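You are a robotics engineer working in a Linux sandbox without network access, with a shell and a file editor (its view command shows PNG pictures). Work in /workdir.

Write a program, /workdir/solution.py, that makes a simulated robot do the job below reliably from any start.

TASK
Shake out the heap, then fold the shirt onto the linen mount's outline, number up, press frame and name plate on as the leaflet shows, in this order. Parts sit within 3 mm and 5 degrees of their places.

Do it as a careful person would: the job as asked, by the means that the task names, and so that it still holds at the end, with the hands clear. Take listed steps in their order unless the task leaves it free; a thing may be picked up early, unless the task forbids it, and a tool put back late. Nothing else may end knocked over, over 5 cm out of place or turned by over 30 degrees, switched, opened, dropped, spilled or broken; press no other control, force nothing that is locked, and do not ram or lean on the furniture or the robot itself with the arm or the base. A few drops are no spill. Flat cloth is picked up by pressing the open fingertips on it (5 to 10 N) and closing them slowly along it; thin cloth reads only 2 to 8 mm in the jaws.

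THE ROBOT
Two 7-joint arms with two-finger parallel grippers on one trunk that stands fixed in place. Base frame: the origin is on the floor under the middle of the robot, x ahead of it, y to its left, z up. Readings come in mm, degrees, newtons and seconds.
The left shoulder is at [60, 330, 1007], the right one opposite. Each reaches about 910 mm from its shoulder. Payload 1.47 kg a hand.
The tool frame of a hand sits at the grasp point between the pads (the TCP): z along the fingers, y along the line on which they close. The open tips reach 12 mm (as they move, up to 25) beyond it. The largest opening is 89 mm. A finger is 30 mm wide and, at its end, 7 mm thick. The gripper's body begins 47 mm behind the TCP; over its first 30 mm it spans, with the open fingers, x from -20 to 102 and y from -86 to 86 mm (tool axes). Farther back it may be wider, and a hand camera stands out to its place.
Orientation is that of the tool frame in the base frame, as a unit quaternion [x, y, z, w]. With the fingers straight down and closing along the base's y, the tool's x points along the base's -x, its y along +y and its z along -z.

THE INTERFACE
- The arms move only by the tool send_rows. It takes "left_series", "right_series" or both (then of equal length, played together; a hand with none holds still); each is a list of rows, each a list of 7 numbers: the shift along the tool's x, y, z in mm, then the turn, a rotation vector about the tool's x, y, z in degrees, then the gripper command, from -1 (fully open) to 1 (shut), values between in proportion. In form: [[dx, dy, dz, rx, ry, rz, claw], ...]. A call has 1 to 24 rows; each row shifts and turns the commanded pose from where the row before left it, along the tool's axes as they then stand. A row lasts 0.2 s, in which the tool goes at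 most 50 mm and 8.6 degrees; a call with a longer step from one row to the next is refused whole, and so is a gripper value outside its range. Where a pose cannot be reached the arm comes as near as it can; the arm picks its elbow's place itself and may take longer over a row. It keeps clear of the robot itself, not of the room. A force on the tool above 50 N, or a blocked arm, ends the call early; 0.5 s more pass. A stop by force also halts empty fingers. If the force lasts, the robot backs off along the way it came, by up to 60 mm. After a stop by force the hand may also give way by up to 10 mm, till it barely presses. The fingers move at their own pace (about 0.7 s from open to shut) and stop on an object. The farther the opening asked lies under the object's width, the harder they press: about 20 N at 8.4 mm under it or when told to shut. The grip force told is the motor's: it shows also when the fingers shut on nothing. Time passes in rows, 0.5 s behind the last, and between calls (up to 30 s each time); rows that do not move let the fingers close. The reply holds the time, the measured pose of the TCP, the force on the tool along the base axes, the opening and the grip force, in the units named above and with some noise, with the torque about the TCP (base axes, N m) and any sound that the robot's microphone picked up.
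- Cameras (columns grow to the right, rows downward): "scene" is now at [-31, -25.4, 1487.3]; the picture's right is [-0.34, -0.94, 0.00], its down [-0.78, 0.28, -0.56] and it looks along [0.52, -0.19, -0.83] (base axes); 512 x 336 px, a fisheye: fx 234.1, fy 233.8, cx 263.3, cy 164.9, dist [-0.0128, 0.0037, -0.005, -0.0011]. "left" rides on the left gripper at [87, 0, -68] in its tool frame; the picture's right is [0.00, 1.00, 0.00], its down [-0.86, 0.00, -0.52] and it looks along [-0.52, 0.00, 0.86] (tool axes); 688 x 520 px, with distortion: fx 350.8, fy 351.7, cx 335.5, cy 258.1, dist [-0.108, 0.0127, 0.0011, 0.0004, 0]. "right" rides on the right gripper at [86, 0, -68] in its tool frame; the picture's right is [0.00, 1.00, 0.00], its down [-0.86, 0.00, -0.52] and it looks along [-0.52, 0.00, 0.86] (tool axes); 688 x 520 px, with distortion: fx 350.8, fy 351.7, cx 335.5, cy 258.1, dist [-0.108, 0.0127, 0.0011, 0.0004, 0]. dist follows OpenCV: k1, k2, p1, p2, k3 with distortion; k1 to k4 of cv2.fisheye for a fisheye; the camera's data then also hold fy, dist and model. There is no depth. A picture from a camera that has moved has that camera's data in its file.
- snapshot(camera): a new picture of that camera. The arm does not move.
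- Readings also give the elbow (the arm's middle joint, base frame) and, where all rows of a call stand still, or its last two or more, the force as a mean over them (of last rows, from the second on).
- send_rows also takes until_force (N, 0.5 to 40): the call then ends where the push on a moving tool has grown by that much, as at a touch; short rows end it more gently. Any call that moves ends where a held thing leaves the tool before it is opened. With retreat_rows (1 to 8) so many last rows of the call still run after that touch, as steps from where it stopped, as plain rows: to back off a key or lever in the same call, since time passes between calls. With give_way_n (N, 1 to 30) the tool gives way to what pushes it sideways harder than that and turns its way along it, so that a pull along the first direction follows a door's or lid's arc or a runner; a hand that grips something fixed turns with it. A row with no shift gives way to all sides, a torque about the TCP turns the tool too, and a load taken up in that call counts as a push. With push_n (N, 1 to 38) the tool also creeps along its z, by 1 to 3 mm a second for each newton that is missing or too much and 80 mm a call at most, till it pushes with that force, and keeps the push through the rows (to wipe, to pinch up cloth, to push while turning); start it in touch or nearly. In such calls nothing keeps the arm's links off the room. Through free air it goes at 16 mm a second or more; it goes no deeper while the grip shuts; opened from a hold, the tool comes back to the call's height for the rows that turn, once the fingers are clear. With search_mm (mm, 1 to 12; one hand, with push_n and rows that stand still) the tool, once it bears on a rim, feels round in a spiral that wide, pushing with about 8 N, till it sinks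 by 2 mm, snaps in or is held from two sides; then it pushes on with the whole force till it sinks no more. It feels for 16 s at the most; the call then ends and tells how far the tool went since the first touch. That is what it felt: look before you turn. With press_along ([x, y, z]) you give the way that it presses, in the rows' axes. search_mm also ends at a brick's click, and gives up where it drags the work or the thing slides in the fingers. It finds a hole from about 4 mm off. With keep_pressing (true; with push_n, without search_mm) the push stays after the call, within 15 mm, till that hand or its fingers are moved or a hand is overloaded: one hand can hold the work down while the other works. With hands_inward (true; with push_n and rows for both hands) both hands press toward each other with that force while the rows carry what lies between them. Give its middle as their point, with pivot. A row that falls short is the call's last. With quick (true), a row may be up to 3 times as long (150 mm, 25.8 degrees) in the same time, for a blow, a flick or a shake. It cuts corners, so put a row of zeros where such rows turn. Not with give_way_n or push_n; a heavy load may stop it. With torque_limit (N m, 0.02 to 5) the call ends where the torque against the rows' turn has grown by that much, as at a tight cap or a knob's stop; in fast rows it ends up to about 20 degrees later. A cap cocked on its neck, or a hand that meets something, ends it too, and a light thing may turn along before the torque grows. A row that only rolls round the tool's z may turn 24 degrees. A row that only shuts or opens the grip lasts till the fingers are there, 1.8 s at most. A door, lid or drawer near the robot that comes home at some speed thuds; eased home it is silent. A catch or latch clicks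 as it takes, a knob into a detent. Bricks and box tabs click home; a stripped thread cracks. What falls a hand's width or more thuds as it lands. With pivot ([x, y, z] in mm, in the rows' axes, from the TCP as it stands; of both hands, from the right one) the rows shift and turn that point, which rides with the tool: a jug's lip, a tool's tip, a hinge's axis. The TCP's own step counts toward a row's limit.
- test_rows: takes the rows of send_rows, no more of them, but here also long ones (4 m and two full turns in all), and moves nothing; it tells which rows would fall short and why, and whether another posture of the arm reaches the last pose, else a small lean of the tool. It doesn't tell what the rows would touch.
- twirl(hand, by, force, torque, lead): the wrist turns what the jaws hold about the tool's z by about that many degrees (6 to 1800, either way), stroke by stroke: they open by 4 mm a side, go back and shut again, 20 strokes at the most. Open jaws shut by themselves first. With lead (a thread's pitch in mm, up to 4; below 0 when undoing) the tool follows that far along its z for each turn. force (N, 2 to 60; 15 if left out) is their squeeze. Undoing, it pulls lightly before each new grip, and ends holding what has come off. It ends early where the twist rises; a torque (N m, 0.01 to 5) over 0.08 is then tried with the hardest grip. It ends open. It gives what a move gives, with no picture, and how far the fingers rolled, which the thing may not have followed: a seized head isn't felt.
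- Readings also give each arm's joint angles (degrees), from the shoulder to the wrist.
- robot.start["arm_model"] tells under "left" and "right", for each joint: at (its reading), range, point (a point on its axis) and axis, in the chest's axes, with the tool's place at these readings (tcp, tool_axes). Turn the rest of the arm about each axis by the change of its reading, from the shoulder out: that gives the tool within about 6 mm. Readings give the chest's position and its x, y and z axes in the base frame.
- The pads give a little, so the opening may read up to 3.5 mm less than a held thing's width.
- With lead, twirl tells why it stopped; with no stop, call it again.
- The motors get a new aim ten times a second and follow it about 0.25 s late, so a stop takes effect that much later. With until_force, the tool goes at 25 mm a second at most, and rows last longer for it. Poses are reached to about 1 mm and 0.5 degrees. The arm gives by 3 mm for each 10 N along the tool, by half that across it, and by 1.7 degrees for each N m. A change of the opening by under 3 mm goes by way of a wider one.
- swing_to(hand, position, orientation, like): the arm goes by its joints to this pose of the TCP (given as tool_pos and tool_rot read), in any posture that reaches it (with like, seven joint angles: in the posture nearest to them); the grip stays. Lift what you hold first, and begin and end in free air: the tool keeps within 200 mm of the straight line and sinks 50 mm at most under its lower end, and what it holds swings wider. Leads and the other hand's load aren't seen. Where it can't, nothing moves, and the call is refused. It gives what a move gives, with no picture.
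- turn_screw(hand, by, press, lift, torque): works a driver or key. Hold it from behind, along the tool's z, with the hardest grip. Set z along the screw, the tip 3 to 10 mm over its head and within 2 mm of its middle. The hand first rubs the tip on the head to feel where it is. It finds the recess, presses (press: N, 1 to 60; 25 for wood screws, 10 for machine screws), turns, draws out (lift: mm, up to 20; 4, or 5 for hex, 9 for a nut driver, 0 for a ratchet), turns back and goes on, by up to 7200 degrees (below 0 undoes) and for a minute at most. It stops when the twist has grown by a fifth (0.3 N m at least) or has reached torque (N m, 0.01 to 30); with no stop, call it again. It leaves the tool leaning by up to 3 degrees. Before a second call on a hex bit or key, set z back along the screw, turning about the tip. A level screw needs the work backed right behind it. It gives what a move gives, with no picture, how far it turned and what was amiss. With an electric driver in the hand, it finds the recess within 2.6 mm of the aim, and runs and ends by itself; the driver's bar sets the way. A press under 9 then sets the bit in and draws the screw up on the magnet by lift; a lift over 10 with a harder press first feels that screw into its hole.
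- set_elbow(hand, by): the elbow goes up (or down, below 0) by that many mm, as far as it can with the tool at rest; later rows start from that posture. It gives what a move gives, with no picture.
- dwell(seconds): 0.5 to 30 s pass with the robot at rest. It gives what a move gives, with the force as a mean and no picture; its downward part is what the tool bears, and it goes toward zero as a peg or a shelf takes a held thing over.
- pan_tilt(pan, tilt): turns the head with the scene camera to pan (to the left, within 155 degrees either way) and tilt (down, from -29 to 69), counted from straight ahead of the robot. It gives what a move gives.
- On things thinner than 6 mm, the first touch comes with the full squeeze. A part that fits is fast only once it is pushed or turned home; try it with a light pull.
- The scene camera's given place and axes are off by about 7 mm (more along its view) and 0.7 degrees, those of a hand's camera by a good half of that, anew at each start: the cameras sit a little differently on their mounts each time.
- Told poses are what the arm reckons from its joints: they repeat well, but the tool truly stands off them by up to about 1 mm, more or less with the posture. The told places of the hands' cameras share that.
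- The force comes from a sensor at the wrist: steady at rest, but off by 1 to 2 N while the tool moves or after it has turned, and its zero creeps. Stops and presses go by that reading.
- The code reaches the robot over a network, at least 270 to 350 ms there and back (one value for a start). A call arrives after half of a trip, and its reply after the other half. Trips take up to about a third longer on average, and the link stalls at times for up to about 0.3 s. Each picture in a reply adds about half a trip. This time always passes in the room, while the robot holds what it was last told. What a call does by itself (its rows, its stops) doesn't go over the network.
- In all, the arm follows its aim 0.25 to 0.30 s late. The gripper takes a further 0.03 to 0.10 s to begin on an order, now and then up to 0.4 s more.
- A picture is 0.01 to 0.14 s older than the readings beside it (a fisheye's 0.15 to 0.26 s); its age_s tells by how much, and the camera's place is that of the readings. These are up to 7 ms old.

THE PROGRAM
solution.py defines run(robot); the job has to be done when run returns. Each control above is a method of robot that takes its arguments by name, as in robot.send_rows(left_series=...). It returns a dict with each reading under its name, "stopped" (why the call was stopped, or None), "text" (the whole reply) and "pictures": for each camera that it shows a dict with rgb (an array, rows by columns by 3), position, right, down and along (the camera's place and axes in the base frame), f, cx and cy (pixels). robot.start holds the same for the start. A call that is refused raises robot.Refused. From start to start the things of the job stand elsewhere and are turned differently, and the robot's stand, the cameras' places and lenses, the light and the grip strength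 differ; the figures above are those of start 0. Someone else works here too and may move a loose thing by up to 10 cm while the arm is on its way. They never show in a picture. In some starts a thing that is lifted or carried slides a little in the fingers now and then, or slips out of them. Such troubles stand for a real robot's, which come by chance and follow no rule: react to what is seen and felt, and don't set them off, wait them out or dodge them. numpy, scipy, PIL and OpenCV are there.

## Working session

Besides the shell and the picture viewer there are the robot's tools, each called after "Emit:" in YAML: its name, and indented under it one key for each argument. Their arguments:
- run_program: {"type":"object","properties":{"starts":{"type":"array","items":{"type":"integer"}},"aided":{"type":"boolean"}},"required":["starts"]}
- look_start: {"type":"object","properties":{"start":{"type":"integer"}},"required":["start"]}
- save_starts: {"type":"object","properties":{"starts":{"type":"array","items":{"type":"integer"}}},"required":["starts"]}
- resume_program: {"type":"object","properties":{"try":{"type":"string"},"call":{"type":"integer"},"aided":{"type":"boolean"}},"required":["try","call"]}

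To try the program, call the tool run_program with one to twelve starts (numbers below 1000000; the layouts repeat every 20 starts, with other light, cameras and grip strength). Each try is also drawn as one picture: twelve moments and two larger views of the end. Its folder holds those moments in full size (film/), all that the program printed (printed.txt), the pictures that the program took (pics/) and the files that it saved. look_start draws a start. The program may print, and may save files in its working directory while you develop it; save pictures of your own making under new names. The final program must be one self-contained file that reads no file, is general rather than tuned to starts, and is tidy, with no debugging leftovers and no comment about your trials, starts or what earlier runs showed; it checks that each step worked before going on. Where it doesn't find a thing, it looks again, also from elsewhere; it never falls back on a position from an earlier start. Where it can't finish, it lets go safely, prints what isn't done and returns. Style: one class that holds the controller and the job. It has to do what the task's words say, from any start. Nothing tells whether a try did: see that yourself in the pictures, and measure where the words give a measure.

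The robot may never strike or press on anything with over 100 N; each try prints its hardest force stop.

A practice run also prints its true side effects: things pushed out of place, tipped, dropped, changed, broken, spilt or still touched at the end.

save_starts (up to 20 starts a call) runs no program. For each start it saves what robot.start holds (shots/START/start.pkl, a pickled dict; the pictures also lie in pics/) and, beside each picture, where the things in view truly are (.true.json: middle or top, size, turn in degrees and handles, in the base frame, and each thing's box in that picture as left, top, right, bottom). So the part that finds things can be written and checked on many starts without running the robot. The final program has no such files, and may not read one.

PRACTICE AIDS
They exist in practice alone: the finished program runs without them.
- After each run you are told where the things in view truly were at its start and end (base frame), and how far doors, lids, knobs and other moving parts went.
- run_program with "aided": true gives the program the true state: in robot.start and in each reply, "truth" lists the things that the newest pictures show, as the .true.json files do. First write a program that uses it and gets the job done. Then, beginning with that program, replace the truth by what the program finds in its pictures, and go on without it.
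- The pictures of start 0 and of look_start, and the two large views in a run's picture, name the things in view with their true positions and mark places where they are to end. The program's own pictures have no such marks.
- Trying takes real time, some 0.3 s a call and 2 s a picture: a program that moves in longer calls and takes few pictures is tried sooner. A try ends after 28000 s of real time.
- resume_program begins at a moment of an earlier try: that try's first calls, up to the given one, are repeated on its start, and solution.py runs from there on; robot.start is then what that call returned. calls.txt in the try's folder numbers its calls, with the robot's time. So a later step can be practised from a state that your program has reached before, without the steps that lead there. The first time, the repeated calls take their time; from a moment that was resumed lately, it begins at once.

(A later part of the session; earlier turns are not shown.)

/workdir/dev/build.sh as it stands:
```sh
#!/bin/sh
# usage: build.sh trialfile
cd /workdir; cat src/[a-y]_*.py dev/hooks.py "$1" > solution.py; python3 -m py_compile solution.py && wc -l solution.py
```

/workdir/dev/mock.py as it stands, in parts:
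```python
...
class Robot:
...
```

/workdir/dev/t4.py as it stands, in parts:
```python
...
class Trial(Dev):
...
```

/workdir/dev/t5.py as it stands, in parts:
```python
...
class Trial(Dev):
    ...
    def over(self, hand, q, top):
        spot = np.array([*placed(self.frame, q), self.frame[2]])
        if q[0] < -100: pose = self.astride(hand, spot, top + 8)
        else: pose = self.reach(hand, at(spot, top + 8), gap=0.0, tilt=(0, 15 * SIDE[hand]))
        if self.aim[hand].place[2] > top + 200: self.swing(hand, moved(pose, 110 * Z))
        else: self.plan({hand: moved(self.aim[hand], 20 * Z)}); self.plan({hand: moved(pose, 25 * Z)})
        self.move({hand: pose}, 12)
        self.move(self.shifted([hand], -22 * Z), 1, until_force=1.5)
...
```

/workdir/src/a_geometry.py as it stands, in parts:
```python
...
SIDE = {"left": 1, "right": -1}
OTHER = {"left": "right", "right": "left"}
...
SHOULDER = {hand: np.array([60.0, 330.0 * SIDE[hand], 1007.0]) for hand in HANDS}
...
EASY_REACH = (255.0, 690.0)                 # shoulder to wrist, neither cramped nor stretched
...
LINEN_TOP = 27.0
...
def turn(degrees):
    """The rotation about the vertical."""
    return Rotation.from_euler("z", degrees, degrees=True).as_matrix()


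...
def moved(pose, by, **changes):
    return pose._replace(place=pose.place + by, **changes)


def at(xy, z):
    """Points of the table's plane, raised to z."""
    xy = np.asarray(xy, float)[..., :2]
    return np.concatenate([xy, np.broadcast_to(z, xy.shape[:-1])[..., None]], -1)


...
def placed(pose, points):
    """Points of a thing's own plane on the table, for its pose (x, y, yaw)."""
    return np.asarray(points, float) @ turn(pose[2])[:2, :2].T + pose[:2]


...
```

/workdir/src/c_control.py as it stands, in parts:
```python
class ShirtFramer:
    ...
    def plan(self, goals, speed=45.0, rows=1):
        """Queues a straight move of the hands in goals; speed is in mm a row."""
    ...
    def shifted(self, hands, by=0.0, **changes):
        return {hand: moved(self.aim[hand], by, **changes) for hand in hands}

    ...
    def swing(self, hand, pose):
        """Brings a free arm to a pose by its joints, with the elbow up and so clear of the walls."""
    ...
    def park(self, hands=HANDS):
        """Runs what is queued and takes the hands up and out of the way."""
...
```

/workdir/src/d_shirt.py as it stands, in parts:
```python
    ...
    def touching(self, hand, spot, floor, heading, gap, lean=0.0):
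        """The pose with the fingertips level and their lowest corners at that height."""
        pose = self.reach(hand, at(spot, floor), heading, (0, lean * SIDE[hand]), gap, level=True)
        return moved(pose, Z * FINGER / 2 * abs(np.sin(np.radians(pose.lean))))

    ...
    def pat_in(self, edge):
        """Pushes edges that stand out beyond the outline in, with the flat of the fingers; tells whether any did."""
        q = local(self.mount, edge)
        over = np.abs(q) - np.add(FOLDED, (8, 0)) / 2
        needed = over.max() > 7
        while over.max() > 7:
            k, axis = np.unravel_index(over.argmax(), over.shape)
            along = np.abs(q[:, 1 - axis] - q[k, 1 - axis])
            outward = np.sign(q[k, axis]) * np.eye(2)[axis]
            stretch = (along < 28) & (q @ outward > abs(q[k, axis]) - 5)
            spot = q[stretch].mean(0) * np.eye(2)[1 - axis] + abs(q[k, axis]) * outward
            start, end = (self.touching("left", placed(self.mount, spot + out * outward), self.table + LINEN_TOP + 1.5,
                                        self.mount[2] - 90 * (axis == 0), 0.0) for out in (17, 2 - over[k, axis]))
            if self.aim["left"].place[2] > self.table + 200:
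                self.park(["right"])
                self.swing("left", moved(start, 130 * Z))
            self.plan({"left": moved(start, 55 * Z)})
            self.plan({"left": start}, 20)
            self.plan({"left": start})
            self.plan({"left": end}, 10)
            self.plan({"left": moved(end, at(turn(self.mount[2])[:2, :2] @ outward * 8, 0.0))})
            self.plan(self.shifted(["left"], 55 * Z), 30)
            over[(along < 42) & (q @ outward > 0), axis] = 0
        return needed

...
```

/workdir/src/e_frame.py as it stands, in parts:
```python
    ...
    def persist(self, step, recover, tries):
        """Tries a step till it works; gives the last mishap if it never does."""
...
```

```bash
cd /workdir; cat dev/hooks.py dev/t4.py; cat dev/mock.py
```

```text
# ======== development hooks ========
import os, re, time, pickle, traceback
class Dev(ShirtFramer):
    CAP = 1e9
    strip = 168
    def __init__(self, robot):
        super().__init__(robot)
        m = re.search(r"start(\d+)", os.getcwd())
        self.sid = int(m.group(1)) if m else -1
        self.logf, self.t0, self.k, self.stack, self.truth = open("log.txt", "a"), time.time(), 0, [], {}
        for name in dir(ShirtFramer):
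            if name[0] != "_" and name not in QUIET and callable(getattr(ShirtFramer, name)):
                setattr(self, name, self.traced(name, getattr(self, name)))
    def note(self, *a): print(*a, file=self.logf, flush=True)
    def brief(self, v):
        if isinstance(v, Cloth): return f"Cloth(A={len(v.points)*4/100:.0f},print={len(v.print)*4})"
        if isinstance(v, np.ndarray): return str(np.round(v, 1).tolist()) if v.size < 13 else f"arr{v.shape}"
        if isinstance(v, dict): return "view" if "rgb" in v else "{" + ",".join(f"{k}:{self.brief(x)}" for k, x in v.items()) + "}"
        if isinstance(v, (list, tuple)): return "(" + ",".join(map(self.brief, v)) + ")"
        if isinstance(v, float): return f"{v:.1f}"
        return getattr(v, "__name__", None) or str(v)
    def traced(self, name, f):
        def g(*a, **kw):
            self.note(" " * len(self.stack) + f"> {name}{self.brief(a)} {self.brief(kw) if kw else ''}"); self.stack.append(name)
            try: r = f(*a, **kw)
            except Mishap as e:
                self.note(" " * len(self.stack) + f"! {name}: {e}"); raise
            finally: self.stack.pop()
            if r is not None: self.note(" " * len(self.stack) + f"< {name} = {self.brief(r)}")
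            return r
        return g
    def keep(self, r):
        for t in r.get("truth") or []: self.truth[t["name"]] = t
    def call(self, control, **kw):
        if time.time() - self.t0 > self.CAP:
            self.note("TIME CAP"); raise SystemExit
        try: super().call(control, **kw)
        except Mishap as e:
            self.note("      REFUSED", control, self.brief({k: v for k, v in kw.items() if "series" not in k}), e); raise
        self.k += 1
        r = self.reading; self.keep(r)
        opts = {k: v for k, v in kw.items() if "series" not in k and k not in ("orientation", "like", "position")}
        n = max([len(v) for k, v in kw.items() if "series" in k] + [0])
        s = f"      #{self.k} {control} {n} {self.brief(opts)} t={r['clock']} real={time.time()-self.t0:.0f}"
        for h in HANDS:
            if h + "_series" in kw or kw.get("hand") == h:
                p = np.array(r[h + "_tool_pos"]); a = self.aim[h]
                s += f"\n         {h[0]} {np.round(p).astype(int).tolist()} h{a.heading:.0f} l{a.lean:.0f} r{a.roll:.0f} e{np.round(p - self.sent[h][0],1).tolist()} F{r[h+'_force']} g{r[h+'_finger_gap']}/{r[h+'_finger_force']:.0f} q{np.round(r[h+'_joint angles']).astype(int).tolist()} el{np.round(r[h+'_elbow']).astype(int).tolist()}"
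        extra = [l for l in r["text"].split("\n") if not re.match(r"(clock|left_|right_|chest|head|left joints|right joints)", l)]
        if extra: s += "\n         TEXT " + " | ".join(extra)[:400]
        self.note(s)
    def look(self, camera):
        snap = self.robot.snapshot
        class Tap:
            def snapshot(_, camera):
                self.shot = snap(camera=camera); return self.shot
        robot, self.robot = self.robot, Tap()
        try: view = super().look(camera)
        finally: self.robot = robot
        self.k += 1; self.keep(self.shot)
        tag = "-".join([s for s in self.stack if s not in ("run", "look_down", "see_shirt", "see_hanging", "locate")][-1:])
        name = f"p{self.k:03d}_{tag}_{camera[0]}"
        cv2.imwrite(name + ".png", np.asarray(self.shot["pictures"][camera]["rgb"])[:, :, ::-1])
        pickle.dump(dict(view={k: v for k, v in view.items() if k != "rgb"}, truth=self.shot.get("truth"), aim={h: tuple(p) for h, p in self.aim.items()},
                         mount=self.mount, frame=self.frame, rim=self.rim, lane=self.lane, table=self.table, offset=self.offset), open(name + ".pkl", "wb"))
        t = [t for t in self.shot.get("truth") or [] if t["name"] == "blue team shirt"]
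        self.note("      pic", name, *([np.array(t[0]["own_corners"] + [t[0]["neck"]]).astype(int).tolist(), {k: v for k, v in t[0].items() if k not in ("name", "centre", "corners", "own_corners", "neck", "box")}] if t else []))
        for t in self.shot.get("truth") or []:
            if t["name"] in ("glazed box frame", "name plate", "box frame board", "linen mount") and {"fit_frame", "fit_plate", "stand_plate", "pick_plate"} & set(self.stack):
                self.note("        true", t["name"], t["centre"], t["yaw"] + 90, t["tilt"], t["foot_top_z"])
        return view
    def film(self, tag):
        self.stack.append(tag); self.look("scene"); self.stack.pop()
QUIET = "swing park hampered lift_off on_rails astride halt persist pick_tip call measured holds plan row play move take_up_pose shifted ground reach tips resting look look_down in_line span trace shake release note require found feel_down touching push_down".split()
def run(robot):
    job = Trial(robot)
    try: job.run()
    except SystemExit: pass
    except Exception:
        job.note(traceback.format_exc()); print("CRASH")
ORDER = list(range(84, 96))
class Trial(Dev):
    CAP = 4400
    def require(self, fact, complaint):
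        if not fact:
            self.note("REQUIRE FAILED", complaint)
            if not any(w in complaint for w in ("neatly", "outline's size", "folded straight")): raise Mishap(complaint)
    def run(self):
        k = ORDER.index(self.sid) if self.sid in ORDER else 0
        self.strip = (170, 164)[k % 2]
        self.note("VARIANT", self.strip)
        self.note(self.persist(self.survey, self.halt, 3))
        m = self.persist(self.mount_shirt, self.put_cloth_down, 1)
        if m and time.time() - self.t0 < 2800:
            self.note("AGAIN", m); m = self.persist(self.mount_shirt, self.put_cloth_down, 1)
        print("shirt", m); self.note("RESULT", m)
        if m: return
        for step in (self.fit_frame, self.fit_plate):
            m = self.persist(step, self.set_down, 5)
            print(step.__name__, m); self.note("RESULT", m)
            if m: break
"""Crude stand-in for the robot: catches coding and sign errors. usage: mock.py start [init]"""
import sys, os, json, pickle, time, numpy as np, cv2
from scipy.spatial.transform import Rotation as Rot
from scipy.sparse import csr_matrix
from scipy.sparse.csgraph import dijkstra
sys.path.insert(0, '/workdir'); sys.path.insert(0, '/workdir/dev')
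import solution as S
from kin import Kin
H = S.HANDS
POLY = np.array([(0,-152),(255,-152),(245,-205),(325,-240),(385,-160),(405,-70),(392,0),(405,70),(385,160),(325,240),(245,205),(255,152),(0,152)], np.float32)
class Sheet:
    def __init__(s, pose):
        from scipy.spatial import Delaunay
        pts = [a + (b - a) * t for a, b in zip(POLY, np.roll(POLY, -1, 0)) for t in np.arange(0, 1, 1 / max(1, round(np.linalg.norm(b - a) / 24)))]
        pts += [(u, v) for i, u in enumerate(np.arange(20, 400, 21)) for v in np.arange(-240 + 12 * (i % 2), 241, 24) if cv2.pointPolygonTest(POLY, (float(u), float(v)), True) > 12]
        s.uv = np.array(pts, float); T = Delaunay(s.uv).simplices
        s.T = np.array([t for t in T if cv2.pointPolygonTest(POLY, tuple(map(float, s.uv[t].mean(0))), True) > 1])
        E = {tuple(sorted((t[i], t[(i + 1) % 3]))) for t in s.T for i in range(3)}; s.E = np.array(list(E))
        s.L = np.linalg.norm(s.uv[s.E[:, 0]] - s.uv[s.E[:, 1]], axis=1); n = len(s.uv)
        s.D = np.linalg.norm(s.uv[:, None] - s.uv[None], axis=2)
        B = np.argwhere(np.triu((s.D > 35) & (s.D < 50))); s.E = np.vstack([s.E, B]); s.w = np.r_[np.ones(len(s.L)), np.full(len(B), 0.012)]
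        s.L = s.D[s.E[:, 0], s.E[:, 1]]; m = len(s.E)
        s.A = csr_matrix((np.r_[np.ones(m), -np.ones(m)], (np.r_[s.E[:, 0], s.E[:, 1]], np.r_[np.arange(m), np.arange(m)])), (n, m))
        s.p = S.at(S.placed(np.array(pose), s.uv), 742.); s.v = np.zeros_like(s.p); s.held = {}; s.awake = 0; s.face = 1; s.layer = np.zeros(n)
        s.marks = [np.linalg.norm(s.uv - q, axis=1).argmin() for q in ((0,-152),(0,152),(325,-240),(325,240),(392,0))]
    def step(s, tips, ground, dt=0.01):
        old = s.p.copy(); s.v *= 0.95; s.v[:, 2] -= 9810 * dt; s.p = s.p + s.v * dt; g = np.minimum(ground(old[:, :2]) + 2, old[:, 2] + 1)
        for it in range(10):
            d = s.p[s.E[:, 1]] - s.p[s.E[:, 0]]; l = np.linalg.norm(d, axis=1) + 1e-9
            s.p += 0.28 * (s.A @ (d * (s.w * (1 - s.L / l))[:, None]))
            for h, (idx, off) in s.held.items():
                for i, o in zip(idx, off):
                    if i == idx[0]:
                        r = s.p - tips[h]; l = np.linalg.norm(r, axis=1) + 1e-9; s.p -= r * (np.maximum(l - s.D[i] - 10, 0) / l)[:, None]
                s.p[idx] = tips[h] + off
            on = s.p[:, 2] < g; s.p[on, 2] = g[on]
        slip = s.p[on, :2] - old[on, :2]; l = np.linalg.norm(slip, axis=1, keepdims=True) + 1e-9
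        s.p[on, :2] -= slip * np.minimum(1, 0.9 / l)
        s.v = (s.p - old) / dt; up = s.p[:, 2] > g + 8; s.clock = getattr(s, 'clock', 0) + dt; s.layer[up] = s.clock
class Robot:
    class Refused(Exception): pass
    def __init__(s, sid, init):
        s.start = pickle.load(open(f'/workdir/shots/{sid%20}/start.pkl', 'rb')); T = {t['name']: t for t in json.load(open(f'/workdir/shots/{sid%20}/pics/000_scene.true.json'))['things']}
        s.mount = np.array([*T['linen mount']['centre'][:2], 0.]); f = T['glazed box frame']; s.frame = np.array([*f['centre'][:2], f['yaw'] + 90])
        s.pose = {h: (np.array(s.start[h + '_tool_pos']), Rot.from_quat(s.start[h + '_tool_rot']).as_matrix()) for h in H}; s.gap = dict.fromkeys(H, 89.); s.t = 0
        s.scene = pickle.load(open('/workdir/runs/005_start0/p004_start_s.pkl', 'rb'))['pic']; s.kin = {h: Kin(s.start, h) for h in H}; s.q = {h: np.array([10, -20, 0, 110, 0, 90, 95.]) for h in H}
        y = s.mount[1] - 350; s.cloth = c = Sheet({'flat': (690, y, 180), 'up': (300, y, 0), 'down': (300, y, 0), 'heap': (250, y, 10)}[init])
        if init in ('flat', 'down'): c.face = -1
        if init == 'heap':
            c.p[:, 2] += 200; c.held = {'left': ([150], np.zeros((1, 3)))}
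            for k in range(300): c.step({'left': np.array([400, y, 1200 - 1.4 * k])}, s.ground)
            c.held = {}
            for k in range(50): c.step({}, s.ground)
    def ground(s, xy):
        return 740 + np.where(S.beyond(s.frame, S.FRAME.size, xy) < 0, 83, 18 * (S.beyond(s.mount, S.PAD.size, xy) < 0) + 9 * (S.beyond(s.mount, S.MOUNT.size, xy) < 0))
    def tips(s): return {h: p + 24.5 * R[:, 2] for h, (p, R) in s.pose.items()}
    def truth(s):
        m = s.cloth.p[s.cloth.marks].round().tolist(); return [dict(name='blue team shirt', own_corners=m[:4], neck=m[4])]
    def reply(s, stopped=None, text=''):
        r = dict(stopped=stopped, text='clock: 0' + text, clock=round(s.t, 1), truth=s.truth())
        for h in H:
            r.update({h + '_tool_pos': s.pose[h][0].tolist(), h + '_tool_rot': Rot.from_matrix(s.pose[h][1]).as_quat().tolist(), h + '_force': [0, 0, 0], h + '_finger_force': 20 * (s.gap[h] < 1), h + '_ft_torque': [0, 0, 0],
                      h + '_finger_gap': 5. if h in s.cloth.held else s.gap[h], h + '_joint angles': s.q[h].tolist(), h + '_elbow': [0, 0, 0]})
        return r
    def swing_to(s, hand, position, orientation, like=None):
        s.pose[hand] = np.array(position), Rot.from_quat(orientation).as_matrix(); return s.reply()
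    def pan_tilt(s, pan, tilt): return s.reply()
    def dwell(s, seconds): return s.reply()
    def settle(s, before, n=20):
        c = s.cloth; after = s.tips(); s.t += n * 0.01
        if c.held: c.awake = 6
        if c.awake:
            c.awake -= 1
            for k in range(n): c.step({h: before[h] + (after[h] - before[h]) * (k + 1) / n for h in H}, s.ground)
    def send_rows(s, left_series=None, right_series=None, quick=False, until_force=None, push_n=None, **kw):
        ser = {h: v for h, v in (('left', left_series), ('right', right_series)) if v}; json.dumps([ser, kw]); text = ''; c = s.cloth
        A = np.array(list(ser.values())); k = 3 if quick else 1
        assert A.shape[1] <= 24 and np.linalg.norm(A[..., :3], axis=-1).max() <= 50 * k and np.linalg.norm(A[..., 3:6], axis=-1).max() <= 8.6 * k and not (quick and push_n), A
        if push_n:
            for h in ser:
                p, R = s.pose[h]; t = s.tips()[h]; s.pose[h] = p + R[:, 2] * (t[2] - s.ground(t[:2]) - 3) / -R[2, 2], R
        stopped = None
        for i in range(A.shape[1]):
            before = s.tips()
            for h, rows in ser.items():
                p, R = s.pose[h]; r = np.array(rows[i]); s.pose[h] = p, R = p + R @ r[:3], R @ Rot.from_rotvec(r[3:6], degrees=True).as_matrix(); gap = (1 - r[6]) * 44.5; t = s.tips()[h]
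                if gap < 1 and s.gap[h] >= 1:
                    d = np.linalg.norm(c.p - t, axis=1); idx = np.argsort(d)[:(d < 24).sum()]
                    if len(idx): c.held[h] = (idx, (c.p[idx] - t) * 0.6)
                if gap > 10: c.held.pop(h, None)
                s.gap[h] = gap
                s.q[h], e, a = s.kin[h].ik(p, R, s.q[h], iters=19, rest=np.array([10, -20, 0, 110, 0, 90, 0.]))
                if e > 4 or a > 2: text += f'\nWARN {h} row {i} ik {e:.0f} {a:.0f}'
                span = np.linalg.norm(p - 250 * R[:, 2] - S.SHOULDER[h])
                if not 225 < span < 722: text += f'\nWARN {h} row {i} span {span:.0f}'
                body = np.vstack([p + S.BODY @ R.T, t]); 
                if (body[:, 2] < s.ground(body[:, :2]) - 1).any(): text += f'\nWARN {h} row {i} hits'
            chains = [np.array([p + R @ q for q in ((0, 0, -60), (60, 0, -75), (0, 45, -65), (0, -45, -65), (0, 0, -150), (0, 0, -250))]) for p, R in s.pose.values()]
            d = np.linalg.norm(chains[0][:, None] - chains[1][None], axis=2).min()
            if d < 100: text += f'\nWARN row {i} hands {d:.0f}'
            s.settle(before)
            if until_force:
                t = s.tips()
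                if len(c.held) == 2 and np.linalg.norm(t['left'] - t['right']) > c.D[c.held['left'][0][0], c.held['right'][0][0]] + 10 or any(t[h][2] < s.ground(t[h][:2]) + 1 for h in ser):
                    stopped = 'the force on the tool changed by as much as was asked'; break
        for k in range(4): s.settle(s.tips())
        if 'WARN' in text: print(round(s.t), text.replace('\n', '|')[:200])
        return s.reply(stopped, text)
    def snapshot(s, camera):
        if camera == 'scene': pic = dict(s.scene)
        else:
            p, R = s.pose[camera]; pic = dict(s.start['pictures'][camera], position=p + R @ S.CAMERA, right=R[:, 1], down=R @ [-0.857, 0, -0.515], along=R @ [-0.515, 0, 0.857])
        v = dict(pic, place=np.array(pic['position']), axes=np.array([pic['right'], pic['down'], pic['along']])); im = np.zeros_like(pic['rgb']); im[:] = (120, 140, 120)
        def fill(P, col):
            if ((P - v['place']) @ v['axes'][2] > 30).all():
                q = S.project(v, P)
                if np.ptp(q, axis=0).max() < 900: cv2.fillPoly(im, [np.clip(q * 16, -1e6, 1e6).astype(np.int32)], col, cv2.LINE_AA, 4)
        def rect(pose, size, z, col):
            C = np.array([(1, 1), (1, -1), (-1, -1), (-1, 1)]) * size / 2
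            fill(S.at(S.placed(pose, [a + (b - a) * t for a, b in zip(C, np.roll(C, -1, 0)) for t in np.arange(0, 1, .1)]), z), col)
        rect(s.mount, S.PAD.size, 758., (200, 150, 95)); rect(s.mount, S.MOUNT.size, 767., (190, 170, 135)); rect(s.mount, np.add((226,186), 1), 767., (120, 105, 85)); rect(s.mount, np.add((226,186), -3), 767., (190, 170, 135))
        for z in np.linspace(751, 823, 12): rect(s.frame, S.FRAME.size, z, (52, 42, 44))
        rect(s.frame, np.add(S.FRAME.size, -50), 812., (150, 115, 75))
        c = s.cloth; P = c.p[c.T]; mid = P.mean(1); n = np.cross(P[:, 1] - P[:, 0], P[:, 2] - P[:, 0]); n /= np.linalg.norm(n, axis=1, keepdims=True) + 1e-9; uv = c.uv[c.T].mean(1)
        front = ((v['place'] - mid) * n).sum(1) * c.face > 0; low = mid[:, 2] < s.ground(mid[:, :2]) + 8
        for k in np.argsort(np.where(low, c.layer[c.T].mean(1) - 1e5, -np.linalg.norm(mid - v['place'], axis=1))):
            white = front[k] and 260 < uv[k, 0] < 330 and abs(uv[k, 1]) < 25
            fill(P[k], (220, 220, 220) if white else tuple(np.array((70, 95, 145.)) * (0.75 + 0.2 * abs(n[k, 2]) + 0.12 * front[k])))
        s.t += 0.4
        return dict(pictures={camera: dict(pic, rgb=im)}, truth=s.truth(), clock=s.t)
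if __name__ == '__main__':
    sid = int(sys.argv[1]); d = f'/tmp/mock/m_start{sid}'; os.system(f'rm -rf {d}; mkdir -p {d}'); os.chdir(d)
    S.run(Robot(sid, sys.argv[2]))
```

```bash
cd /workdir; cat dev/t5.py | head -60; python3 -m pyflakes solution.py 2>&1 | head; (time timeout 500 python3 dev/mock.py 84 flat) 2>&1 | tail -20; tail -30 /tmp/mock/m_start84/log.txt | cut -c1-200
```

```text
ORDER = list(range(72, 84))
class Trial(Dev):
    CAP = 1700
    def aside(self):
        for _ in range(3):
            try:
                cloth = self.see_shirt(np.array([440, self.lane]))
                self.park(); spot = cloth.points.mean(0)
                self.move({"left": self.reach("left", at(spot, self.table + 130), gap=60.0, level=True)}, 90)
                self.move(self.shifted(["left"], -100 * Z), 20)
                self.plan(self.shifted(["left"], gap=0.0), rows=4)
                self.lift_off(["left"], 330)
                self.plan({"left": self.reach("left", at((660, self.mount[1] + 10), self.table + 380))}, 70)
                self.plan(self.shifted(["left"]), rows=2)
                self.plan({"left": self.reach("left", at((690, self.mount[1] + 10), self.table + 60))}, 70)
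                self.release(["left"]); self.park()
                break
            except Mishap: self.put_cloth_down()
    def heard(self):
        m = re.search(r"heard: (.*)", self.reading["text"]); return m.group(1) if m else ""
    def over(self, hand, q, top):
        spot = np.array([*placed(self.frame, q), self.frame[2]])
        if q[0] < -100: pose = self.astride(hand, spot, top + 8)
        else: pose = self.reach(hand, at(spot, top + 8), gap=0.0, tilt=(0, 15 * SIDE[hand]))
        if self.aim[hand].place[2] > top + 200: self.swing(hand, moved(pose, 110 * Z))
        else: self.plan({hand: moved(self.aim[hand], 20 * Z)}); self.plan({hand: moved(pose, 25 * Z)})
        self.move({hand: pose}, 12)
        self.move(self.shifted([hand], -22 * Z), 1, until_force=1.5)
    def down(self, hand): return (-axes_of(self.aim[hand])[2]).tolist()
    def ramp(self, tag, hand, forces, stop, up=12):
        out = [("touch", self.heard())]
        for f in forces:
            if stop in out[-1][1]: break
            self.move(self.shifted([hand]), rows=3, push_n=f, press_along=self.down(hand))
            out.append((f, self.heard()))
        if up: self.move(self.shifted([hand], up * Z), 4)
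        out.append(("off", self.heard()))
        self.note("RAMP", tag, [o for o in out if o[1]], "up to", out[-2][0])
    def press_plate(self, hand, seat):
        rim, other = self.table + self.rim, OTHER[hand]
        k = ORDER.index(self.sid) if self.sid in ORDER else 0
        self.note("RAMP inserted", hand, self.heard(), self.clicked)
        def glass(tag):
            self.over(other, (60, 40 * SIDE[other]), rim - GLASS)
            self.ramp("  glass " + tag, other, (3, 6, 12, 20), "snap", 30)
        def shut_on_top():
            self.plan(self.shifted([hand], gap=30.0), rows=3)
            self.plan(self.shifted([hand], 16 * Z), 8)
            self.move(self.shifted([hand], gap=0.0), rows=4)
        if self.clicked: glass("at first")
        for cycle in range(4):
            how = ("grip", "top", "fast", "hold")[(k + cycle) % 4]
            forces = (2, 3, 4, 5, 6, 8, 10, 12, 15, 18, 22, 26, 30)
            if how == "hold":
                self.over(other, (60, 40 * SIDE[other]), rim - GLASS)
                self.move(self.shifted([other]), rows=3, push_n=12, press_along=self.down(other), keep_pressing=True)
            if how == "grip":
                self.ramp("grip", hand, forces, "pop", 0); shut_on_top()
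            else:
                shut_on_top()
python3.13: No module named pyflakes
shirt None
g the fingers missed the frame's rail

real	1m5.888s
user	1m5.633s
sys	0m0.391s
   > grip_rails({right:(0.0,116.5)}) 
      #316 swing_to 0 {hand:right} t=402.2 real=65
         r [400, -460, 1120] h0 l-18 r-0 e[45.8, 27.5, -12.2] F[0, 0, 0] g89.0/0 q[-16, -21, -4, 113, -1, 88, 71] el[0, 0, 0]
      #317 swing_to 0 {hand:right} t=402.2 real=65
         r [422, -371, 968] h-90 l0 r-0 e[22.1, 88.8, -152.5] F[0, 0, 0] g89.0/0 q[-16, -21, -4, 113, -1, 88, 71] el[0, 0, 0]
      #318 send_rows 2 {} t=403.4 real=65
         r [422, -371, 968] h-3 l0 r0 e[0.0, 0.0, 0.0] F[0, 0, 0] g45.0/0 q[3, -20, -8, 137, -3, 63, -1] el[0, 0, 0]
      #319 send_rows 5 {} t=405.2 real=65
         r [422, -371, 860] h-3 l0 r0 e[0.0, 0.0, 0.0] F[0, 0, 0] g45.0/0 q[2, -11, -9, 148, -2, 43, -2] el[0, 0, 0]
      #320 send_rows 16 {until_force:3} t=406.8 real=65
         r [422, -371, 848] h-3 l0 r0 e[0.0, 0.0, 34.5] F[0, 0, 0] g45.0/0 q[2, -9, -9, 148, -2, 41, -2] el[0, 0, 0]
      #321 send_rows 1 {} t=407.8 real=65
         r [422, -371, 849] h-3 l0 r0 e[0.0, 0.0, 0.0] F[0, 0, 0] g45.0/0 q[2, -9, -8, 148, -2, 41, -2] el[0, 0, 0]
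      #322 send_rows 6 {} t=409.8 real=65
         r [422, -371, 849] h-3 l0 r0 e[0.0, 0.0, 0.0] F[0, 0, 0] g0.0/20 q[2, -9, -8, 148, -2, 41, -2] el[0, 0, 0]
    ! grip_rails: the fingers missed the frame's rail
   ! draw_frame: the fingers missed the frame's rail
  ! fit_frame: the fingers missed the frame's rail
 > set_down() 
  > open_up((left,right)) 
      #323 send_rows 7 {} t=412.0 real=65
         l [400, 340, 1120] h90 l0 r-0 e[0.0, 0.0, 0.0] F[0, 0, 0] g45.0/0 q[-12, -26, 8, 116, 3, 89, 85] el[0, 0, 0]
         r [422, -371, 970] h-3 l0 r-0 e[0.0, 0.0, 0.0] F[0, 0, 0] g45.0/0 q[2, -21, -8, 137, -3, 64, -1] el[0, 0, 0]
      #324 send_rows 2 {} t=413.2 real=65
         l [400, 340, 1120] h90 l0 r0 e[0.0, 0.0, 0.0] F[0, 0, 0] g89.0/0 q[-12, -26, 8, 116, 3, 89, 85] el[0, 0, 0]
      #325 swing_to 0 {hand:right} t=413.2 real=65
         r [400, -460, 1120] h-3 l0 r-0 e[-22.1, -88.8, 150.0] F[0, 0, 0] g45.0/0 q[2, -21, -8, 137, -3, 64, -1] el[0, 0, 0]
      #326 send_rows 2 {} t=414.4 real=65
         r [400, -460, 1120] h-90 l0 r0 e[0.0, 0.0, 0.0] F[0, 0, 0] g89.0/0 q[-16, -21, -4, 113, -1, 88, 71] el[0, 0, 0]
RESULT the fingers missed the frame's rail
```

```bash
cd /workdir; cat > /tmp/pl.py <<'E'
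import sys, os
sys.path.insert(0,'/workdir/dev'); sys.path.insert(0,'/workdir')
import numpy as np, mock, solution as S
os.makedirs('/tmp/mock/m_start999',exist_ok=True); os.chdir('/tmp/mock/m_start999')
for sid, rolls, cramped in ((0,[0,0],False),(1,[90,38,0,0],False),(2,[180,-90,-38,0,0],True),(5,[0,0,0],True)):
    r = mock.Robot(sid,'flat'); r.cloth.p[:,0]+=2000
    j = S.Trial(r); j.mount=r.mount.copy(); j.frame=r.mount.copy(); f=r.frame
    j.plate=np.array([*S.placed(f,(-173,0)),f[2]]); j.lane=-100; j.cramped=cramped
    r.frame=r.mount.copy()
    it=iter(rolls)
    S.find_brass=lambda view,z,near,radius: np.array([*near[:2],j.plate[2]])
    S.plate_roll=lambda *a: next(it)
    S.find_rectangle=lambda view,shape,z,near,rad:(np.array(near)+(1,0.5,0.3),None,z)
    S.find_holes=lambda view,z,seat: seat+(0.3,0.2,0)
    def holds(hand, least=1.2): return least < (66 if j.aim[hand].lean!=-30 else 16)
    j.holds=holds
    sr=r.send_rows
    def send(**kw):
        out=sr(**kw)
        if kw.get('until_force'): out['stopped']='as much as was asked'
        if kw.get('search_mm'): out['text']+='\nheard: snap'
        return out
    r.send_rows=send
    print(sid, j.persist(j.fit_plate, j.set_down, 1))
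    j.persist(lambda: j.pat_in(S.placed(j.mount, np.array([[125,0],[124,10],[0,105],[-125,30],[50,-110.]]))), j.set_down,1); j.park()
E
python3 /tmp/pl.py 2>&1 | cut -c1-220 | tail -40
```

```text
4 |WARN right row 0 ik 0 23|WARN right row 1 ik 0 3
27 |WARN right row 2 hits
29 |WARN right row 0 hits|WARN right row 1 hits|WARN right row 2 hits
32 |WARN right row 0 ik 31 96
0 the fingers missed the name plate
38 |WARN left row 6 hits|WARN left row 7 hits|WARN left row 8 hits|WARN left row 9 hits|WARN left row 10 hits|WARN left row 11 hits|WARN left row 19 hits|WARN left row 20 hits|WARN left row 21 hits|WARN 
44 |WARN left row 0 hits|WARN left row 1 hits|WARN left row 2 hits|WARN left row 3 hits|WARN left row 17 hits|WARN left row 18 hits|WARN left row 19 hits|WARN left row 20 hits|WARN left row 21 hits|WARN 
49 |WARN left row 0 hits|WARN left row 1 hits|WARN left row 8 span 206|WARN left row 9 ik 16 2|WARN left row 9 span 199|WARN left row 9 hits|WARN left row 10 ik 32 3|WARN left row 10 span 193|WARN left r
4 |WARN right row 0 ik 0 26|WARN right row 1 ik 0 8
86 |WARN right row 2 hits
88 |WARN right row 0 hits|WARN right row 1 hits|WARN right row 2 hits
1 the fingers missed the name plate
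97 |WARN left row 6 hits|WARN left row 7 hits|WARN left row 8 hits|WARN left row 9 hits|WARN left row 10 hits|WARN left row 11 hits|WARN left row 19 hits|WARN left row 20 hits|WARN left row 21 hits|WARN 
103 |WARN left row 0 hits|WARN left row 1 hits|WARN left row 2 hits|WARN left row 3 hits|WARN left row 17 hits|WARN left row 18 hits|WARN left row 19 hits|WARN left row 20 hits|WARN left row 21 hits|WARN 
108 |WARN left row 0 hits|WARN left row 1 hits|WARN left row 8 span 206|WARN left row 9 ik 16 2|WARN left row 9 span 199|WARN left row 9 hits|WARN left row 10 ik 33 3|WARN left row 10 span 193|WARN left r
4 |WARN right row 0 ik 0 26|WARN right row 1 ik 0 4
15 |WARN right row 0 hits
18 |WARN right row 0 hits|WARN right row 1 hits|WARN right row 2 hits
20 |WARN right row 0 ik 27 79
2 the fingers missed the name plate
27 |WARN left row 6 hits|WARN left row 7 hits|WARN left row 8 hits|WARN left row 9 hits|WARN left row 10 hits|WARN left row 11 hits|WARN left row 19 hits|WARN left row 20 hits|WARN left row 21 hits|WARN 
33 |WARN left row 0 hits|WARN left row 1 hits|WARN left row 2 hits|WARN left row 3 hits|WARN left row 17 hits|WARN left row 18 hits|WARN left row 19 hits|WARN left row 20 hits|WARN left row 21 hits|WARN 
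38 |WARN left row 0 hits|WARN left row 1 hits|WARN left row 8 span 206|WARN left row 9 ik 16 2|WARN left row 9 span 199|WARN left row 9 hits|WARN left row 10 ik 33 3|WARN left row 10 span 193|WARN left r
4 |WARN right row 0 ik 0 21|WARN right row 1 ik 0 21
6 |WARN right row 0 ik 0 18|WARN right row 1 ik 0 8
9 |WARN right row 0 ik 27 72
27 |WARN right row 13 hits
30 |WARN right row 0 hits|WARN right row 1 hits|WARN right row 2 hits|WARN right row 3 hits|WARN right row 4 hits
56 |WARN right row 2 hits
58 |WARN right row 0 hits|WARN right row 1 hits|WARN right row 2 hits
5 the fingers missed the name plate
67 |WARN left row 6 hits|WARN left row 7 hits|WARN left row 8 hits|WARN left row 9 hits|WARN left row 10 hits|WARN left row 11 hits|WARN left row 19 hits|WARN left row 20 hits|WARN left row 21 hits|WARN 
73 |WARN left row 0 hits|WARN left row 1 hits|WARN left row 2 hits|WARN left row 3 hits|WARN left row 17 hits|WARN left row 18 hits|WARN left row 19 hits|WARN left row 20 hits|WARN left row 21 hits|WARN 
78 |WARN left row 0 hits|WARN left row 1 hits|WARN left row 9 hits|WARN left row 10 hits|WARN left row 11 hits|WARN left row 12 hits|WARN left row 13 hits|WARN left row 14 hits|WARN left row 15 hits|WARN
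```

```bash
cd /workdir; python3 - <<'E'
import re
p='src/d_shirt.py'; s=open(p).read()
old=s[s.index('            start, end = (self.touching("left"'):s.index('            over[(along < 42)')]
new='''            hand = "left" if np.linalg.norm(placed(self.mount, spot) - SHOULDER["left"][:2]) > EASY_REACH[0] else "right"
            start, end = (self.touching(hand, placed(self.mount, spot + out * outward), self.table + LINEN_TOP + 1.5,
                                        self.mount[2] - 90 * SIDE[hand] * (axis == 0), 0.0) for out in (17, 2 - over[k, axis]))
            if self.aim[hand].place[2] > self.table + 200:
                self.park([OTHER[hand]])
                self.swing(hand, moved(start, 130 * Z))
            self.plan({hand: moved(start, 55 * Z)})
            self.plan({hand: start}, 20)
            self.plan({hand: start})
            self.plan({hand: end}, 10)
            self.plan({hand: moved(end, at(turn(self.mount[2])[:2, :2] @ outward * 8, 0.0))})
            self.plan(self.shifted([hand], 55 * Z), 30)
'''
s=s.replace(old,new); open(p,'w').write(s)
E
dev/build.sh dev/t4.py
sed -i 's/j.aim\[hand\].lean!=-30/abs(j.aim[hand].lean+30)>1/; s/^    j.persist(lambda: j.pat_in/    print("PAT"); j.frame=r.frame=f; j.persist(lambda: j.pat_in/' /tmp/pl.py; python3 /tmp/pl.py 2>&1 | cut -c1-220 | tail -70
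```

```text
1484 solution.py
4 |WARN right row 0 ik 0 23|WARN right row 1 ik 0 3
20 |WARN right row 1 ik 0 3|WARN right row 2 ik 0 5|WARN right row 3 ik 0 8|WARN right row 4 ik 0 12|WARN right row 5 ik 0 17|WARN right row 6 ik 0 23|WARN right row 7 ik 0 29|WARN right row 8 ik 0 35|WA
23 |WARN right row 0 ik 1 75|WARN right row 1 ik 1 80|WARN right row 2 ik 1 84|WARN right row 3 ik 1 89|WARN right row 4 ik 1 91|WARN right row 5 ik 1 94|WARN right row 6 ik 1 96|WARN right row 7 ik 1 99
24 |WARN right row 0 ik 1 105|WARN right row 1 ik 1 105|WARN right row 2 ik 1 105|WARN right row 3 ik 1 105
27 |WARN right row 0 ik 1 106|WARN right row 1 ik 1 108|WARN right row 2 ik 1 109|WARN right row 3 ik 1 111|WARN right row 4 ik 1 112|WARN right row 5 ik 1 112|WARN right row 6 ik 1 112|WARN right row 7 
30 |WARN right row 0 ik 1 112|WARN right row 1 ik 1 112|WARN right row 2 ik 1 112|WARN right row 3 ik 1 111|WARN right row 4 ik 1 111|WARN right row 5 ik 1 111|WARN right row 6 ik 1 111|WARN right row 7 
32 |WARN right row 0 ik 1 111|WARN right row 1 ik 1 111|WARN right row 2 ik 1 111|WARN right row 3 ik 1 111|WARN right row 4 ik 1 112
36 |WARN right row 0 ik 1 112|WARN right row 1 ik 1 112|WARN right row 2 ik 1 112|WARN right row 3 ik 1 112|WARN right row 4 ik 1 112|WARN right row 5 ik 1 112|WARN right row 6 ik 1 112|WARN right row 7 
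41 |WARN right row 0 ik 1 112|WARN right row 1 ik 1 112|WARN right row 2 ik 1 112|WARN right row 3 ik 1 111|WARN right row 4 ik 1 111|WARN right row 5 ik 1 111|WARN right row 6 ik 1 111|WARN right row 7 
42 |WARN right row 0 ik 1 111
44 |WARN right row 0 ik 1 111|WARN right row 1 ik 1 111|WARN right row 2 ik 1 111|WARN right row 3 ik 1 110|WARN right row 4 ik 1 110|WARN right row 5 ik 1 110|WARN right row 6 ik 1 110|WARN right row 7 
45 |WARN right row 0 ik 1 110
51 |WARN right row 0 ik 2 111|WARN right row 1 ik 2 111|WARN right row 2 ik 1 111|WARN right row 3 ik 1 111
0 None
PAT
4 |WARN right row 0 ik 0 26|WARN right row 1 ik 0 8
1 None
PAT
4 |WARN right row 0 ik 0 26|WARN right row 1 ik 0 4
19 |WARN right row 4 ik 0 4|WARN right row 5 ik 0 7|WARN right row 6 ik 0 12|WARN right row 7 ik 0 18|WARN right row 8 ik 0 24|WARN right row 9 ik 0 30|WARN right row 10 ik 0 35|WARN right row 11 ik 0 40
22 |WARN right row 0 ik 1 67|WARN right row 1 ik 1 66|WARN right row 2 ik 1 66|WARN right row 3 ik 1 66|WARN right row 4 ik 1 65|WARN right row 5 ik 1 65|WARN right row 6 ik 1 65|WARN right row 7 ik 1 64
26 |WARN right row 0 ik 1 63|WARN right row 1 ik 1 63|WARN right row 2 ik 1 63|WARN right row 3 ik 1 63|WARN right row 4 ik 1 63|WARN right row 5 ik 1 64|WARN right row 6 ik 1 65|WARN right row 7 ik 1 66
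50 |WARN right row 8 hits|WARN right row 9 hits|WARN right row 10 hits|WARN right row 11 hits|WARN right row 12 hits|WARN right row 13 hits|WARN right row 14 hits
53 |WARN right row 0 hits|WARN right row 1 hits|WARN right row 2 hits|WARN right row 3 hits|WARN right row 4 hits|WARN right row 5 hits|WARN right row 6 hits
77 |WARN right row 13 hits
80 |WARN right row 0 hits|WARN right row 1 hits|WARN right row 2 hits|WARN right row 3 hits|WARN right row 4 hits
2 None
PAT
4 |WARN right row 0 ik 0 21|WARN right row 1 ik 0 21
6 |WARN right row 0 ik 0 18|WARN right row 1 ik 0 8
9 |WARN right row 0 ik 27 72
27 |WARN right row 13 hits
30 |WARN right row 0 hits|WARN right row 1 hits|WARN right row 2 hits|WARN right row 3 hits|WARN right row 4 hits
78 |WARN right row 0 ik 45 18|WARN right row 1 ik 56 12
5 None
PAT
```

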